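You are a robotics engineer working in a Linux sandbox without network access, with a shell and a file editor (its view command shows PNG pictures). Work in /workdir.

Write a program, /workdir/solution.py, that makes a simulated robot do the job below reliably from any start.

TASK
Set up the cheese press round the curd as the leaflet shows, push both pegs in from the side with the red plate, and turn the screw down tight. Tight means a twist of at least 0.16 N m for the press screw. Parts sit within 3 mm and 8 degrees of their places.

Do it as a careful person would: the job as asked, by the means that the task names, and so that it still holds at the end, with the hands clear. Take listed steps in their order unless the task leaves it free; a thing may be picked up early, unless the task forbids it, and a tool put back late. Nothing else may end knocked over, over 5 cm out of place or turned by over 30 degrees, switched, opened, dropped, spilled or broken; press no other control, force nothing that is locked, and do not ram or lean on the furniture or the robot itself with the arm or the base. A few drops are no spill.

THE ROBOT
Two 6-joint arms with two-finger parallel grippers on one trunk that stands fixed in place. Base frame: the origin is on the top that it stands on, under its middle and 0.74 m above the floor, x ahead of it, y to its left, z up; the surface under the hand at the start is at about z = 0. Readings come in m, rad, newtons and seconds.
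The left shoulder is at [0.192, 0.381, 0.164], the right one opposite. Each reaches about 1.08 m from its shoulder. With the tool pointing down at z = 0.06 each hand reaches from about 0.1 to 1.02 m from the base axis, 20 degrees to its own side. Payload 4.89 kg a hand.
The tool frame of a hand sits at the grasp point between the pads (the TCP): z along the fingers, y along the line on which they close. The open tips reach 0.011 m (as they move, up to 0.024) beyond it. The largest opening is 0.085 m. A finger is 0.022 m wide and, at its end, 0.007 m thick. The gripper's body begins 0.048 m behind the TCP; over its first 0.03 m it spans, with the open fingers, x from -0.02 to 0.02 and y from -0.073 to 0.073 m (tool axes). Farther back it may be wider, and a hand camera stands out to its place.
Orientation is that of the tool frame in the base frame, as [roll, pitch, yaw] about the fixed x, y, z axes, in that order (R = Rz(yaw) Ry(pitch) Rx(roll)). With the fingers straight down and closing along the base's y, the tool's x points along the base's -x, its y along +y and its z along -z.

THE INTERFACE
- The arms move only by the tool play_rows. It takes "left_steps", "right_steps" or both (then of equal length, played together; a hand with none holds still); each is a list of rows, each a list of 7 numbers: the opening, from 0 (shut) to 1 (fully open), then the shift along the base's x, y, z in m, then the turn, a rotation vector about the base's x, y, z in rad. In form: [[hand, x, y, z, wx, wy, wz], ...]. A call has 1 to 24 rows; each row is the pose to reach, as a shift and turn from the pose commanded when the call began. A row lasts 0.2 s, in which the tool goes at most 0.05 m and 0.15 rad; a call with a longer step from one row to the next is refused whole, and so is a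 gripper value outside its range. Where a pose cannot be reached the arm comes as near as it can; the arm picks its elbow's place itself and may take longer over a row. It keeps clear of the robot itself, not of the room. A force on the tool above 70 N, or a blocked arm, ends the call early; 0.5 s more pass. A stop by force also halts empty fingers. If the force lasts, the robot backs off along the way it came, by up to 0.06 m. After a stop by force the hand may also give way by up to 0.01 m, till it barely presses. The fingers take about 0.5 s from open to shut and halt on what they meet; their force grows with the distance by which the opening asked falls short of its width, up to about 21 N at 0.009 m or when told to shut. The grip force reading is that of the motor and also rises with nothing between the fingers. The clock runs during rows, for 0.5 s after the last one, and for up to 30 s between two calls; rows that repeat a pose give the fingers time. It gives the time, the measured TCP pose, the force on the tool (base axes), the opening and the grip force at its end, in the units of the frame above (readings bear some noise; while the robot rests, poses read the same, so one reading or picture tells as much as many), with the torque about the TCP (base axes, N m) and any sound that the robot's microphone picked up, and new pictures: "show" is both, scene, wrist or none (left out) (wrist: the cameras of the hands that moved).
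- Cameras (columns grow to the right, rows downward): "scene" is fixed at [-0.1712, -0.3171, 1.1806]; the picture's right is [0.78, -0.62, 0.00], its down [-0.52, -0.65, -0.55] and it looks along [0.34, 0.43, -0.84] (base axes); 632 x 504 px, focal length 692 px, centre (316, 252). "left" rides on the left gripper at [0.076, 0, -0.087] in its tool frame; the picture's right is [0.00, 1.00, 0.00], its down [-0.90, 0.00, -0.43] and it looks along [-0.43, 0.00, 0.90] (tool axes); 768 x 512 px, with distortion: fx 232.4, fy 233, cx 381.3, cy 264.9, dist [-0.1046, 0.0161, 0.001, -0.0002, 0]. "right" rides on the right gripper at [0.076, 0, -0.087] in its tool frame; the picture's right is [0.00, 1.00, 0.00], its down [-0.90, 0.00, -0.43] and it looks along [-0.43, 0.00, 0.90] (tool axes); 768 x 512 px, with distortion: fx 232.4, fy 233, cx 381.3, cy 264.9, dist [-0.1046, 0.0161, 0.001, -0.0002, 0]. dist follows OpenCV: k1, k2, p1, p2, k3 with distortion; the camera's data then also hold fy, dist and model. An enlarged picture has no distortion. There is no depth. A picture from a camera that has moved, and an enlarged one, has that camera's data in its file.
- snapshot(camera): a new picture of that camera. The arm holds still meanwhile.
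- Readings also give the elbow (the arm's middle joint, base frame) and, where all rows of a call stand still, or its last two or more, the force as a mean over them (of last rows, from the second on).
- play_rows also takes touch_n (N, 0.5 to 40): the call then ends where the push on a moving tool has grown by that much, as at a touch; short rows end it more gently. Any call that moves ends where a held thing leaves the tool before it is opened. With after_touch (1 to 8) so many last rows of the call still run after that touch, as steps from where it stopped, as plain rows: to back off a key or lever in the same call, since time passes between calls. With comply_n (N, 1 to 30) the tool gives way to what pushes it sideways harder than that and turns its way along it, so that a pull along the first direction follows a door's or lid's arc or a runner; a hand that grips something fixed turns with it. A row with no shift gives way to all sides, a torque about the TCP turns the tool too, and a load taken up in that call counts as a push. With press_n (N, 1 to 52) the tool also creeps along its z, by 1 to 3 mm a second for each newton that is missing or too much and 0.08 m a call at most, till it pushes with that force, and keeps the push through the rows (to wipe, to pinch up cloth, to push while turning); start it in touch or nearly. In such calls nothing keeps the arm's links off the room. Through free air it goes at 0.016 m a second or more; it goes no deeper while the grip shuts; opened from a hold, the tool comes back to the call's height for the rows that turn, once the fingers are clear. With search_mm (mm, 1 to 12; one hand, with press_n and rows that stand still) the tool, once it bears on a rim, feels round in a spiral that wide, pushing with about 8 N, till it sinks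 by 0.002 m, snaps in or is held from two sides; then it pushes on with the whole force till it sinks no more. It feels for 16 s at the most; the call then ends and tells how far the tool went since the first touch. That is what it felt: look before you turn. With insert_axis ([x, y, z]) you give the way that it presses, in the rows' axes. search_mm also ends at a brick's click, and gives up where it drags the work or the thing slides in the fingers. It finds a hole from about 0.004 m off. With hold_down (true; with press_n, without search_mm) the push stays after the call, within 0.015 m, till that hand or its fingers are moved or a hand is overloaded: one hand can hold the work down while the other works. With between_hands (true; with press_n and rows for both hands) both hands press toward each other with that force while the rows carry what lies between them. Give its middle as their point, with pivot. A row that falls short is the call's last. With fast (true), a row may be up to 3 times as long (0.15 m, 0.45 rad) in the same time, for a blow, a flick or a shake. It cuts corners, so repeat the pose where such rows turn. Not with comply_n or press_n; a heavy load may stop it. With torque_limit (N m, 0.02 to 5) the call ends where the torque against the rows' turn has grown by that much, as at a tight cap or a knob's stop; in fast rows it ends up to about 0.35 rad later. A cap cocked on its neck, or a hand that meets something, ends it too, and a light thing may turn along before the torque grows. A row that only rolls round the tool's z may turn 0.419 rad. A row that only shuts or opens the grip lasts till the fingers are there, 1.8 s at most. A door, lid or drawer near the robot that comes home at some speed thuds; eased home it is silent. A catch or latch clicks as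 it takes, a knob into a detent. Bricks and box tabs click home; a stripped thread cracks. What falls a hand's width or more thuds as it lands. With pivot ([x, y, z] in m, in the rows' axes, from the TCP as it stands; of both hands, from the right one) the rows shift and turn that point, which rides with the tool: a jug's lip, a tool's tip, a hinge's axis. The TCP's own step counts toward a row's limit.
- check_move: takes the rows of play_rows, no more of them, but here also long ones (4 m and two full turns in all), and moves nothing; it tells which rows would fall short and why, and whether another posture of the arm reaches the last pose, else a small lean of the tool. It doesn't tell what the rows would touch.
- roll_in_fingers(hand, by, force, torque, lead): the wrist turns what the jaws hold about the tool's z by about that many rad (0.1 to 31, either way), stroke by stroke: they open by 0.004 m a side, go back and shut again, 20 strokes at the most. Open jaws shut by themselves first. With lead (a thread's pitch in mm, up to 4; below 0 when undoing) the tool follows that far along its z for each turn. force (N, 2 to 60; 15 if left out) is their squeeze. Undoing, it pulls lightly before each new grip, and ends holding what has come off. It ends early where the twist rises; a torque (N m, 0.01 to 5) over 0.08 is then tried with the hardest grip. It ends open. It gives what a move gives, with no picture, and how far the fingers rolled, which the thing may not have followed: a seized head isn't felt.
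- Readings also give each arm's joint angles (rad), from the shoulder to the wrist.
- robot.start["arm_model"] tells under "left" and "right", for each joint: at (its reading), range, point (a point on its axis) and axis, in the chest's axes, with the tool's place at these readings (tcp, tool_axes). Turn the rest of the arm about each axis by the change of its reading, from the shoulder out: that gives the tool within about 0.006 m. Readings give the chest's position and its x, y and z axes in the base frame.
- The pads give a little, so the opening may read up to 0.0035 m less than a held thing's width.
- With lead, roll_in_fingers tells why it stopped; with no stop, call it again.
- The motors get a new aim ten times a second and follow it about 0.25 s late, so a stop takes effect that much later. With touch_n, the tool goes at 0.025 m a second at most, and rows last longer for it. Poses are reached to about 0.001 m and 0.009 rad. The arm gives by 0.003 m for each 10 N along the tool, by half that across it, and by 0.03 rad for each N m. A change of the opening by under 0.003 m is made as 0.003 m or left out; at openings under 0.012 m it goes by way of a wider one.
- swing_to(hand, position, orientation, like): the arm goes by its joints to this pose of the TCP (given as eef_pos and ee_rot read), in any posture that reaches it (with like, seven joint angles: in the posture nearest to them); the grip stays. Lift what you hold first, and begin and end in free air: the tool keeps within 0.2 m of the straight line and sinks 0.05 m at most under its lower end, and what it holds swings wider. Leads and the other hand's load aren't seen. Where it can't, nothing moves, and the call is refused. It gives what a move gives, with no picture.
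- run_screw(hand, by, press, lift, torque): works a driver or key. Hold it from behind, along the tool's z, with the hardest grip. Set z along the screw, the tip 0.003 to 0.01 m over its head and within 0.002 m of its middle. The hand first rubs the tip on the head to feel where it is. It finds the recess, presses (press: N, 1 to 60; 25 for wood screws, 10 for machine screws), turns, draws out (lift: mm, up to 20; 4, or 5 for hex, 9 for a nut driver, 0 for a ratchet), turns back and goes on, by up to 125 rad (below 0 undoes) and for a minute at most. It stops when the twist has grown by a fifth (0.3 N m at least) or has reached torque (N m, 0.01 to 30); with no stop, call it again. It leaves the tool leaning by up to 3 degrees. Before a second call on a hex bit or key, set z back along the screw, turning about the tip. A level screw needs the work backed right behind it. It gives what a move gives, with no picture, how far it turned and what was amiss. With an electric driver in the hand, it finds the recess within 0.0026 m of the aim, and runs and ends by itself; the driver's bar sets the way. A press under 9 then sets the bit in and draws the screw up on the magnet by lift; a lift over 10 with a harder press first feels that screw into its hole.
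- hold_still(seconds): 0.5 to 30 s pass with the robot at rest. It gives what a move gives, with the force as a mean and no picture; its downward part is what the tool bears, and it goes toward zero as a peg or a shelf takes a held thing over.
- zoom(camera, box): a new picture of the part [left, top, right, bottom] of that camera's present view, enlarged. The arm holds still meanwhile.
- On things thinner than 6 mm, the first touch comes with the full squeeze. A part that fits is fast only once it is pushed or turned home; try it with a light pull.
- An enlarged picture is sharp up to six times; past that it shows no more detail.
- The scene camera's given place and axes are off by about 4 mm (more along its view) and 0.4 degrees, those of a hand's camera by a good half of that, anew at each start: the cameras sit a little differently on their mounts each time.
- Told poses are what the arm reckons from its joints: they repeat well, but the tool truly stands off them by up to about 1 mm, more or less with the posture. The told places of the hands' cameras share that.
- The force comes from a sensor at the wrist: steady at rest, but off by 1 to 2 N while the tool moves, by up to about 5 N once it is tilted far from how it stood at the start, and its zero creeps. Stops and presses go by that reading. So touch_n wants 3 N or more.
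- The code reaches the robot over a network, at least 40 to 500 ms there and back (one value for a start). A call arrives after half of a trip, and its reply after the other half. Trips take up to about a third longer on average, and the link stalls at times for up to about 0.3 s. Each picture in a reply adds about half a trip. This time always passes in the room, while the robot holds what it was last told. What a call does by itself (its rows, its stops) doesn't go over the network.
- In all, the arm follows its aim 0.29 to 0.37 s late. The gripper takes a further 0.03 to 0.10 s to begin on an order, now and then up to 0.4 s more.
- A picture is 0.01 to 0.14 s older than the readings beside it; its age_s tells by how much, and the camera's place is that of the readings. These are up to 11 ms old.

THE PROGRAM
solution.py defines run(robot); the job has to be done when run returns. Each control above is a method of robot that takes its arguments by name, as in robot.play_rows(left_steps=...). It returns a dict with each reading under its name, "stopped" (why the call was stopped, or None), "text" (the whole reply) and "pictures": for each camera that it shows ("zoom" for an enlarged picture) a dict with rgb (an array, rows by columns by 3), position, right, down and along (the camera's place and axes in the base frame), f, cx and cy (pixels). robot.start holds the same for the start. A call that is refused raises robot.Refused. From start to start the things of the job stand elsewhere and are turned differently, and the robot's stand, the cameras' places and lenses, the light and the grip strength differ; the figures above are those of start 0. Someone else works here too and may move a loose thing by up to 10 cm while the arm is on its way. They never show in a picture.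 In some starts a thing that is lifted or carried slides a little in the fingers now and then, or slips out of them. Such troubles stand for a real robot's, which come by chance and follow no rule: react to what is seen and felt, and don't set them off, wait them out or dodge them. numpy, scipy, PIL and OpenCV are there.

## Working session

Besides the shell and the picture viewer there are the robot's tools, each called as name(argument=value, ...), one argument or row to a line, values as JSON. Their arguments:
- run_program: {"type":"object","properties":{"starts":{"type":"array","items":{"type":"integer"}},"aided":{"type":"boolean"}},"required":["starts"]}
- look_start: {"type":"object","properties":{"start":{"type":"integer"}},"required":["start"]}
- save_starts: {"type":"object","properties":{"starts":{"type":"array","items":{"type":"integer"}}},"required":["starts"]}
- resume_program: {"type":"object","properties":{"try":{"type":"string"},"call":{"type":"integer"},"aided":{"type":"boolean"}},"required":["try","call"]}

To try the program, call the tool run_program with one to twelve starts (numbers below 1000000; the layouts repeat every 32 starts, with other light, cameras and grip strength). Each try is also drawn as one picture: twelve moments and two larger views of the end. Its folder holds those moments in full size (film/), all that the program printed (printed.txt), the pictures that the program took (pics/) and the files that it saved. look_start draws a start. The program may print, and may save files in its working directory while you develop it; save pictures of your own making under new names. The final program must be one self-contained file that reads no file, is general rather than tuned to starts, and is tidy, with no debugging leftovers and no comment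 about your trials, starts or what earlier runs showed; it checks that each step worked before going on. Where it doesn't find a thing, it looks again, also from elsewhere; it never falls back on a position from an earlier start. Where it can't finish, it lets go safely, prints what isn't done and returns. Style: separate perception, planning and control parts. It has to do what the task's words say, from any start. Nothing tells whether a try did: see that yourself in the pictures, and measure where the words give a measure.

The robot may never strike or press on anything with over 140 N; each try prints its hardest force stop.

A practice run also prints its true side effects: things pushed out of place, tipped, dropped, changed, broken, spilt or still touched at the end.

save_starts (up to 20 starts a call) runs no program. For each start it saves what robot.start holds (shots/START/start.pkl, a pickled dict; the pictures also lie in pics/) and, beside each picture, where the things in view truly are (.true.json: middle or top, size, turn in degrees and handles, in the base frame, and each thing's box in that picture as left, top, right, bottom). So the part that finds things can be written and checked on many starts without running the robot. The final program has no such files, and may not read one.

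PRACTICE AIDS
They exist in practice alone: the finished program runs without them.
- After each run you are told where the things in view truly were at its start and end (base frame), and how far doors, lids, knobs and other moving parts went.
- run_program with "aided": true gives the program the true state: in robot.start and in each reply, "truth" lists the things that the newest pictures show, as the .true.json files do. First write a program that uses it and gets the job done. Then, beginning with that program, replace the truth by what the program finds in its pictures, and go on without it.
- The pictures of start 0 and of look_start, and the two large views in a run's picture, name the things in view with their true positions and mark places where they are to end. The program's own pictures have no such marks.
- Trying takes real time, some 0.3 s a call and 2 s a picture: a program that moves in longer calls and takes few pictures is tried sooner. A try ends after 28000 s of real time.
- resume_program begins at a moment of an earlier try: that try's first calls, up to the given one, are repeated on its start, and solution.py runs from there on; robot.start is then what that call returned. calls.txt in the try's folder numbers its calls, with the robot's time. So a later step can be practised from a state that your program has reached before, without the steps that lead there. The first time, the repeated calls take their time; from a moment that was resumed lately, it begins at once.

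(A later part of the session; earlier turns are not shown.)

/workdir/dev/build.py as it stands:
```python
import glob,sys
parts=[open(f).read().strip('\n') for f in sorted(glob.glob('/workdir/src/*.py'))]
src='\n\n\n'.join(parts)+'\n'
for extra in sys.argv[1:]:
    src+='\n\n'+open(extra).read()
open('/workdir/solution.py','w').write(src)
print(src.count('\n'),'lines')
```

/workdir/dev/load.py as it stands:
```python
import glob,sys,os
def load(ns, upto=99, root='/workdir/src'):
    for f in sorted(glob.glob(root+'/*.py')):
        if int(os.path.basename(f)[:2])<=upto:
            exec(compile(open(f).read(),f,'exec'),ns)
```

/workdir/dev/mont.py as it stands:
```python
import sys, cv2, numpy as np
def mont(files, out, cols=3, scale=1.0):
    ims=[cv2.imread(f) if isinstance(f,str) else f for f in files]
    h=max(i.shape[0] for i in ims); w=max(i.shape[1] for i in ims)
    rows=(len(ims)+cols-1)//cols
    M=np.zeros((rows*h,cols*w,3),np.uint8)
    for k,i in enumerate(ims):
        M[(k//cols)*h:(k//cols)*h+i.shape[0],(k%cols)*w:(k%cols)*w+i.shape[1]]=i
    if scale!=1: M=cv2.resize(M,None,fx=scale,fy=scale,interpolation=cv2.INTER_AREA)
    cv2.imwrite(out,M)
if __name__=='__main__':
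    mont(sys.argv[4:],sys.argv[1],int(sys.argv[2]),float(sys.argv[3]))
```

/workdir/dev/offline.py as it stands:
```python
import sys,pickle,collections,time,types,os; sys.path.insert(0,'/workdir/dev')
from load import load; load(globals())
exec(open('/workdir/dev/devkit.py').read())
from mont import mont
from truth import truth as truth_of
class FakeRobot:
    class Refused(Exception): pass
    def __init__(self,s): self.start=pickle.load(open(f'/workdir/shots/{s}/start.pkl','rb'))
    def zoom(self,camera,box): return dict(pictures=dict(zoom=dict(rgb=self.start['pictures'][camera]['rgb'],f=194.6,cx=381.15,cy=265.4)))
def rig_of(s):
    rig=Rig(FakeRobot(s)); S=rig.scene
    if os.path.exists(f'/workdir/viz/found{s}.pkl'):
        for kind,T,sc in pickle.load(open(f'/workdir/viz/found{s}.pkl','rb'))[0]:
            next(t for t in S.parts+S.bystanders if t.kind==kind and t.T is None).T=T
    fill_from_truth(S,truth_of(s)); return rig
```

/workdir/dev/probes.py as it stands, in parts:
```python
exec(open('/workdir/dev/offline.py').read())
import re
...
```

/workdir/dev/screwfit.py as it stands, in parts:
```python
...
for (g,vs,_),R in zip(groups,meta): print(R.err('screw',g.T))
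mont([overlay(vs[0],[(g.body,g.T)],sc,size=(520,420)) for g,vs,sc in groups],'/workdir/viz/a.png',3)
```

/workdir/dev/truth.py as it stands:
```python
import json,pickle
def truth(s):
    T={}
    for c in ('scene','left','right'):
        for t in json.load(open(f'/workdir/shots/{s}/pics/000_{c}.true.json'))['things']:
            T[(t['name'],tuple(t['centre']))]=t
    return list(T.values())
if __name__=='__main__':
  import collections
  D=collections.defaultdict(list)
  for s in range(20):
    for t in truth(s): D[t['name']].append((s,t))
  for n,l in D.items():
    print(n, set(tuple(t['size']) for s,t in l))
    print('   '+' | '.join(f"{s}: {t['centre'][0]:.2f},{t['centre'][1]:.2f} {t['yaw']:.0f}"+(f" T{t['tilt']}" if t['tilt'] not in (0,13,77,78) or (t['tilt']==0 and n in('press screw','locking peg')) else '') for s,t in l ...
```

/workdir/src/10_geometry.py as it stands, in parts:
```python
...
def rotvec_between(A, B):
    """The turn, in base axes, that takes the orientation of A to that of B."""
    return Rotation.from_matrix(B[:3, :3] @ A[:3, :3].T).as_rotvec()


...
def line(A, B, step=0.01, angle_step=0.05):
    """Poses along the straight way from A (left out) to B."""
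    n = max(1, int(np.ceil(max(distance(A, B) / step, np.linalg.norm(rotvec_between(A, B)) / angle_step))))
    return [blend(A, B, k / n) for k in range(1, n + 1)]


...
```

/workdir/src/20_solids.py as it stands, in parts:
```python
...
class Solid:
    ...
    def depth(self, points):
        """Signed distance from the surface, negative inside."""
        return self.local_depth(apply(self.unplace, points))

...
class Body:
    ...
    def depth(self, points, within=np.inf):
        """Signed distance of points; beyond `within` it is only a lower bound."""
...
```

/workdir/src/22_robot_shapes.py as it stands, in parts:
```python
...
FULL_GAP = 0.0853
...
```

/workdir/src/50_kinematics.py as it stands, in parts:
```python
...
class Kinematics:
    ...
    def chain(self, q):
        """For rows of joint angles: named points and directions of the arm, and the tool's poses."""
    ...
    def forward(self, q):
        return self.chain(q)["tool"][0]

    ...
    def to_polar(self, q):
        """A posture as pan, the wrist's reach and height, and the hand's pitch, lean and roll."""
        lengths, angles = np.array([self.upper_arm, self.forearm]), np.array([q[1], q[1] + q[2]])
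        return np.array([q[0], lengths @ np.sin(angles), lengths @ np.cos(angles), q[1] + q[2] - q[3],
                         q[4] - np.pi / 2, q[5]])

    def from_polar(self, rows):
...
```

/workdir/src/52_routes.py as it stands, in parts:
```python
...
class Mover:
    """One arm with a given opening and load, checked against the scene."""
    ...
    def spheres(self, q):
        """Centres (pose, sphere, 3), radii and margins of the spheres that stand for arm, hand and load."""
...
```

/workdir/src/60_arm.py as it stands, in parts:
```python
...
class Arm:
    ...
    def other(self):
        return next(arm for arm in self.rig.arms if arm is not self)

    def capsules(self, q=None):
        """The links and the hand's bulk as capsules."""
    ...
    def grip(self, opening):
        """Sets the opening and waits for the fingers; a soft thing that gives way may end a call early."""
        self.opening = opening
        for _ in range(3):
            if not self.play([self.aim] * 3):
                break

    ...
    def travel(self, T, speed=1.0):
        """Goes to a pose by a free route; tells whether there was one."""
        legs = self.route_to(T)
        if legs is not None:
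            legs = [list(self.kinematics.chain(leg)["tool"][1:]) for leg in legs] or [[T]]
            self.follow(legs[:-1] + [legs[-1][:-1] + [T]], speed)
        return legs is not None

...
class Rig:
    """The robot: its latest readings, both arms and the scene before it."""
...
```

```bash
cd /workdir && cat > /tmp/a.py <<'E'
__name__='x'; exec(open('/workdir/dev/probes.py').read())
def feats(name,q,oq):
    a=arms[name]; m=Mover(rig.scene,a.kinematics,FULL_GAP); C,r,_=m.spheres(np.atleast_2d(q)); cs=np.cumsum((0,)+m.LINK_SPHERES)
    H=len(m.hand); groups={n:np.arange(cs[i],cs[i+1]) for i,n in enumerate(names)}
    h=np.arange(cs[-1],cs[-1]+H); groups['fing']=h[:-6]; groups['gbody']=h[-6:-3]; groups['cam']=h[-3:]
    S=rig.scene.stand; own=3 if name=='left' else 5; oth=a.other.capsules(oq)
    out={}
    for k in range(len(C)):
        caps=a.capsules(np.atleast_2d(q)[k])
        obs={'foot':S[0],'bar':S[1],'pole':S[2],'col':S[own],'top':S[own+1],'ocol':S[8-own],'sh':caps[0],'up':caps[1],'osh':oth[0],'oup':oth[1],'oelb':oth[2],'ofore':oth[3]}
        for o,c in obs.items():
            d=c.depth(C[k])-r
            for g,idx in groups.items():
                if g in('shoulder','upper','elbow') and o in('col','top','sh','up') or (g=='fore' and o=='up'): continue
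                out.setdefault((g,o),[]).append(d[idx].min())
    return out
G=collections.defaultdict(list); B=[]
for name,good,bad,why,oq,sm,sr in data:
    if len(good):
        for k,v in feats(name,good[-3:],oq).items(): G[k]+=v
    if bad is not None and 'meet' in why and len(good): B.append((why,{k:v[0] for k,v in feats(name,bad,oq).items()},{k:v[0] for k,v in feats(name,good[-1],oq).items()},name,bad))
pickle.dump((G,B),open('/tmp/gb.pkl','wb'))
thr={k:min(v) for k,v in G.items()}
print({k:round(v*1000) for k,v in thr.items() if v<0.07})
by=collections.defaultdict(list)
for why,f,g,name,q in B:
    k=min(f,key=lambda k:f[k]-min(thr[k],0.05)); by[k].append((g[k],f[k]))
for k,v in sorted(by.items(),key=lambda kv:kv[0][::-1]): v=np.array(v)*1000; print(k,len(v),round(thr[k]*1000),'good',np.percentile(v[:,0],[0,50,100]).round(),'bad',np.percentile(v[:,1],[0,50,90,100]).round())
E
python /tmp/a.py
```

```text
Counter({('right', 'ok'): 285, ('left', 'ok'): 247, ('left', "the arm would meet the robot's body"): 134, ('right', "the arm would meet the robot's body"): 110, ('left', 'joint 6 at its end (1 is at the shoulder)'): 48, ('right', 'joint 6 at its end (1 is at the shoulder)'): 32, ('right', 'the arm would meet the other arm'): 26, ('left', 'the arm would meet the other arm'): 22, ('left', 'joint 3 at its end (1 is at the shoulder)'): 2})
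{('fing', 'foot'): -3, ('gbody', 'foot'): 51, ('cam', 'foot'): 20, ('wr2', 'bar'): 64, ('wr3', 'bar'): 61, ('fing', 'bar'): -24, ('gbody', 'bar'): 18, ('cam', 'bar'): -14, ('upper', 'pole'): 13, ('elbow', 'pole'): -5, ('fore', 'pole'): 12, ('wr1', 'pole'): 27, ('wr2', 'pole'): 1, ('wr3', 'pole'): 0, ('fing', 'pole'): -3, ('gbody', 'pole'): -2, ('cam', 'pole'): -15, ('fing', 'col'): 25, ('fore', 'top'): 34, ('wr1', 'top'): 35, ('fing', 'top'): 10, ('gbody', 'top'): 42, ('cam', 'top'): 24, ('fore', 'sh'): 48, ('wr1', 'sh'): 40, ('wr2', 'sh'): 30, ('wr3', 'sh'): 50, ('fing', 'sh'): -1, ('gbody', 'sh'): 19, ('cam', 'sh'): -1, ('wr1', 'up'): 41, ('wr2', 'up'): 29, ('wr3', 'up'): 56, ('fing', 'up'): 10, ('gbody', 'up'): 32, ('cam', 'up'): 15, ('wr1', 'osh'): 53, ('wr2', 'osh'): 28, ('wr3', 'osh'): 42, ('fing', 'osh'): 8, ('gbody', 'osh'): 38, ('cam', 'osh'): 8, ('wr1', 'oup'): 58, ('wr2', 'oup'): 1, ('wr3', 'oup'): -2, ('fing', 'oup'): 29, ('gbody', 'oup'): 7, ('cam', 'oup'): -7, ('wr2', 'oelb'): 42, ('wr3', 'oelb'): 40}
('fing', 'bar') 1 -24 good [-6. -6. -6.] bad [-27. -27. -27. -27.]
('fing', 'col') 11 25 good [25. 35. 94.] bad [20. 33. 72. 85.]
('cam', 'foot') 1 20 good [20. 20. 20.] bad [5. 5. 5. 5.]
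('fing', 'foot') 6 -3 good [-3.  1. 13.] bad [-18.  -3.   2.   2.]
('gbody', 'foot') 1 51 good [51. 51. 51.] bad [45. 45. 45. 45.]
('wr3', 'oelb') 4 40 good [50. 58. 92.] bad [22. 37. 42. 43.]
('cam', 'osh') 1 8 good [24. 24. 24.] bad [18. 18. 18. 18.]
('fing', 'osh') 5 8 good [ 8. 32. 36.] bad [-48. -25. -11.  -5.]
('gbody', 'osh') 2 38 good [38. 38. 39.] bad [ 5. 12. 18. 20.]
('cam', 'oup') 5 -7 good [-7. 17. 37.] bad [-61. -33. -14.  -8.]
('fing', 'oup') 24 29 good [ 34.  56. 104.] bad [-34.   6.  28.  30.]
('gbody', 'oup') 1 7 good [47. 47. 47.] bad [-15. -15. -15. -15.]
('wr3', 'oup') 6 -2 good [-2. 15. 70.] bad [-73. -15.  -5.  -3.]
('cam', 'pole') 15 -15 good [-9. 14. 39.] bad [-39. -19. -13. -10.]
('elbow', 'pole') 1 -5 good [119. 119. 119.] bad [113. 113. 113. 113.]
('fing', 'pole') 37 -3 good [-2. 16. 53.] bad [-23.  -7.   2.  18.]
('fore', 'pole') 2 12 good [12. 20. 28.] bad [-2.  2.  5.  6.]
('gbody', 'pole') 13 -2 good [-2. 34. 49.] bad [-23.  -6.   4.  13.]
('upper', 'pole') 1 13 good [13. 13. 13.] bad [11. 11. 11. 11.]
('wr1', 'pole') 4 27 good [34. 48. 60.] bad [14. 21. 26. 28.]
('wr2', 'pole') 11 1 good [ 1. 15. 25.] bad [-27. -17.  -5.  -3.]
('wr3', 'pole') 14 0 good [ 1. 15. 42.] bad [-24.  -4.   1.  20.]
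('cam', 'sh') 3 -1 good [-1.  1.  3.] bad [-5. -2. -1. -1.]
('fing', 'sh') 43 -1 good [-1. 23. 64.] bad [-7. 14. 23. 53.]
('gbody', 'sh') 1 19 good [32. 32. 32.] bad [23. 23. 23. 23.]
('wr1', 'sh') 1 40 good [40. 40. 40.] bad [37. 37. 37. 37.]
('wr2', 'sh') 3 30 good [33. 34. 35.] bad [32. 33. 33. 33.]
('wr3', 'sh') 5 50 good [55. 73. 87.] bad [47. 64. 72. 76.]
('cam', 'top') 3 24 good [ 24.  28. 131.] bad [ 23.  25. 104. 124.]
('fing', 'top') 9 10 good [17. 25. 84.] bad [ 5. 18. 46. 75.]
('fore', 'top') 4 34 good [34. 37. 39.] bad [32. 33. 33. 34.]
('gbody', 'top') 1 42 good [42. 42. 42.] bad [38. 38. 38. 38.]
('wr1', 'top') 26 35 good [37. 41. 48.] bad [35. 37. 39. 43.]
('cam', 'up') 5 15 good [23. 24. 25.] bad [17. 20. 21. 22.]
('fing', 'up') 11 10 good [23. 37. 56.] bad [16. 31. 44. 45.]
('gbody', 'up') 4 32 good [39. 43. 57.] bad [32. 38. 46. 48.]
('wr1', 'up') 6 41 good [ 47.  76. 235.] bad [ 42.  73. 184. 233.]
('wr2', 'up') 1 29 good [34. 34. 34.] bad [30. 30. 30. 30.]
```

```bash
cd /workdir && cat > /tmp/x.py <<'E'
import pickle, re
def run(robot):
    rig = Rig(robot); rig.scene.left_edge = 0.8
    L, R = rig.arms; rng = np.random.default_rng(1); out = []
    def goto(a, *p): a.travel(a.kinematics.forward(a.kinematics.from_polar(np.array([p]))[0]))
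    def first_bad(arm, qs, opening):
        rows = [[opening, *(T[:3, 3] - arm.aim[:3, 3]), *rotvec_between(arm.aim, T)] for T in arm.kinematics.chain(qs)['tool']]
        text = robot.check_move(**{arm.name + '_steps': np.array(rows).tolist()})['text']
        m = re.search(r'\(row (\d+): ([^;]*); short by ([\d.]+) m and ([\d.]+)', text)
        return (int(m[1]) - 1, m[2], float(m[3]), float(m[4])) if m else (None, 'ok', 0, 0)
    def probe(arm, via, b, tag):
        k = arm.kinematics; a = k.to_polar(arm.joints)
        lead = a + np.linspace(0, 1, 11)[1:, None] * (via - a)
        def at(ts): return k.from_polar(np.vstack([lead, via + np.array(ts)[:, None] * (b - via)]))
        ts = np.linspace(0, 1, 200); ok = np.cumprod(~np.isnan(at(ts)).any(1))[10:]
        if ok.sum() < 30: return
        ts = np.linspace(0, ts[ok.sum() - 1], 15)[1:]
        try:
            n, why, *_ = first_bad(arm, at(ts), 1.0)
            if n is None: out.append((tag, arm.name, at(ts)[-1], 'ok', arm.other.joints, arm.gap)); return
            if n < 11 or 'meet' not in why: return
            step = ts[1] - ts[0]; ts = np.linspace(max(ts[n - 11] - 0.6 * step, 0), ts[n - 10], 14)
            n, why, sm, sr = first_bad(arm, at(ts), 1.0)
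            if n and n > 10: out.append((tag, arm.name, at(ts)[n - 1], why, arm.other.joints, arm.gap, sm, sr))
        except robot.Refused as e: print('refused', e)
    for a in rig.arms: goto(a, -1.0, 0.33, 0.42, 0, 0, 0)
    goto(R, -0.3, 0.4, 0.3, 0, 0, 0)
    for i in range(900):
        if i == 700: R.grip(0.02)
        p = np.array([rng.uniform(-0.6, 0.3), 0.36, rng.uniform(0.05, 0.36), rng.normal(0, 0.45) * (i > 150), rng.normal(0, 0.35) * (i > 150), rng.uniform(-2.7, 2.7)])
        b = p.copy(); b[1] = -0.05; probe(R, p, b, 'own')
    R.grip(FULL_GAP); goto(R, 0.6, 0.4, 0.3, 0, 0, 0)
    for pan in (-1.9, -1.0, 0.3):
        goto(L, pan, 0.2 if pan > 0 else 0.33, 0.45, 0, 0, 0)
        for i in range(260):
            p = np.array([0.5, rng.uniform(0.45, 0.74), rng.uniform(0.05, 0.36), rng.normal(0, 0.35), rng.normal(0, 0.3), rng.uniform(-2.7, 2.7)])
            b = p.copy(); b[0] = 1.7
            if i % 2: p[0] = b[0] = rng.uniform(1.1, 1.5); b[1] = 0.78; p[1] = 0.45; p[2] = b[2] = rng.uniform(0.05, 0.2)
            probe(R, p, b, 'other')
        goto(L, -1.0, 0.33, 0.42, 0, 0, 0)
    pickle.dump(out, open('probes.pkl', 'wb')); print(Counter((o[0], o[3]) for o in out))
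E
python dev/build.py /tmp/x.py
```

```text
2682 lines
```

run_program(
  starts=[0],
  aided=true,
)

```text
start 0: the program ran to its end; ended at 285 s after 2879 calls; force stops 0; side effects: none; picture: runs/031_start0/film.png
truly, at the start (base frame, m): cheese press base middle [0.361, 0.31, 0.021], turned -93.0 degrees; press post middle [0.243, 0.046, 0.096], turned -158.0 degrees; locking peg middle [0.264, 0.142, 0.006], turned 11.0 degrees; press post middle [0.145, 0.092, 0.096], turned -155.0 degrees; locking peg middle [0.14, -0.036, 0.006], turned 98.0 degrees; whey dish middle [0.188, 0.529, 0.012], turned 19.0 degrees; drainer middle [0.226, 0.714, 0.009], turned 7.0 degrees; round curd middle [0.515, 0.611, 0.018], turned -93.0 degrees; mould hoop middle [0.42, 0.503, 0.026], turned 135.0 degrees; follower middle [0.118, 0.295, 0.017], turned 111.0 degrees; pressure block middle [0.095, 0.189, 0.013], turned -154.0 degrees; cross beam middle [0.249, 0.319, 0.015], turned -90.0 degrees; press screw middle [0.516, 0.08, 0.016], turned 165.0 degrees; post holder middle [0.445, 0.06, 0.017], turned -90.0 degrees; gingerbread man middle [0.46, -0.145, 0.045], turned -90.0 degrees; yellow lollipop middle [0.355, -0.157, 0.037], turned -90.0 degrees
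truly, at the end (base frame, m): cheese press base middle [0.361, 0.31, 0.021], turned -93.0 degrees; press post middle [0.243, 0.046, 0.096], turned -158.0 degrees; locking peg middle [0.264, 0.142, 0.006], turned 11.0 degrees; press post middle [0.145, 0.092, 0.096], turned -155.0 degrees; locking peg middle [0.14, -0.036, 0.006], turned 98.0 degrees; whey dish middle [0.188, 0.529, 0.012], turned 19.0 degrees; drainer middle [0.226, 0.714, 0.009], turned 7.0 degrees; round curd middle [0.515, 0.611, 0.018], turned -93.0 degrees; mould hoop middle [0.42, 0.503, 0.026], turned 135.0 degrees; follower middle [0.118, 0.295, 0.017], turned 111.0 degrees; pressure block middle [0.095, 0.189, 0.013], turned -154.0 degrees; cross beam middle [0.249, 0.319, 0.015], turned -90.0 degrees; press screw middle [0.516, 0.08, 0.016], turned 165.0 degrees; yellow lollipop middle [0.355, -0.157, 0.037], turned -90.0 degrees; gingerbread man middle [0.46, -0.145, 0.045], turned -90.0 degrees; post holder middle [0.445, 0.06, 0.017], turned -90.0 degrees
Counter({('own', "the arm would meet the robot's body"): 602, ('other', 'the arm would meet the other arm'): 500, ('own', 'ok'): 258, ('other', "the arm would meet the robot's body"): 40, ('other', 'ok'): 16})
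```

```bash
cd /workdir && cat > /tmp/a.py <<'E'
exec(open('/workdir/dev/offline.py').read())
P=pickle.load(open('/workdir/runs/031_start0/probes.pkl','rb')); rig=Rig(FakeRobot(0)); L,R=rig.arms; k=R.kinematics
own=[p for p in P if p[0]=='own' and p[3]!='ok']
q=np.array([p[2] for p in own]); gap=np.array([p[5] for p in own]); pol=np.array([k.to_polar(x) for x in q]); c=k.chain(q)
W,Hh=700,520
def scat(xs,ys,col,xr,yr,title):
    im=np.full((Hh,W,3),255,np.uint8); cm=cv2.applyColorMap((255*(col-col.min())/(np.ptp(col)+1e-9)).astype(np.uint8)[:,None],cv2.COLORMAP_JET)[:,0]
    f=lambda x,y:(int((x-xr[0])/(xr[1]-xr[0])*W),int(Hh-(y-yr[0])/(yr[1]-yr[0])*Hh))
    for x in np.linspace(*xr,7): cv2.line(im,f(x,yr[0]),f(x,yr[1]),(225,)*3); cv2.putText(im,f'{x:.2f}',(f(x,0)[0]+2,Hh-4),0,0.4,(0,0,0))
    for y in np.linspace(*yr,7): cv2.line(im,f(xr[0],y),f(xr[1],y),(225,)*3); cv2.putText(im,f'{y:.2f}',(2,f(0,y)[1]-2),0,0.4,(0,0,0))
    for x,y,cc in zip(xs,ys,cm): cv2.circle(im,f(x,y),3,cc.tolist(),-1)
    cv2.putText(im,title,(60,20),0,0.6,(0,0,0)); return im
d=(pol[:,3]==0)|(np.abs(pol[:,3])+np.abs(pol[:,4])<1e-6)
a=scat(pol[d,1]+k.wrist,c['tool'][d,2,3],np.abs(np.sin(pol[d,5])),(0,0.3),(-0.06,0.3),'straight down: reach vs tcp z, colour |sin roll|')
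b=scat(pol[:,1],pol[:,2],q[:,2],(0,0.3),(0,0.36),'wrist far/high, colour elbow')
mont([a,b],'/workdir/viz/a.png',2); print(np.percentile(q[:,2],[50,75,90,100]),k.wrist,k.hand,k.wrist_offset,k.shoulder_offset,k.elbow_offset,k.base)
E
python /tmp/a.py
```

```text
[2.70767763 2.77802027 2.78414344 2.79713261] 0.10000402000000001 0.24205014 0.13397216000000003 0.13800552 0.006992309999999978 [ 0.0598 -0.42    0.1641]
```

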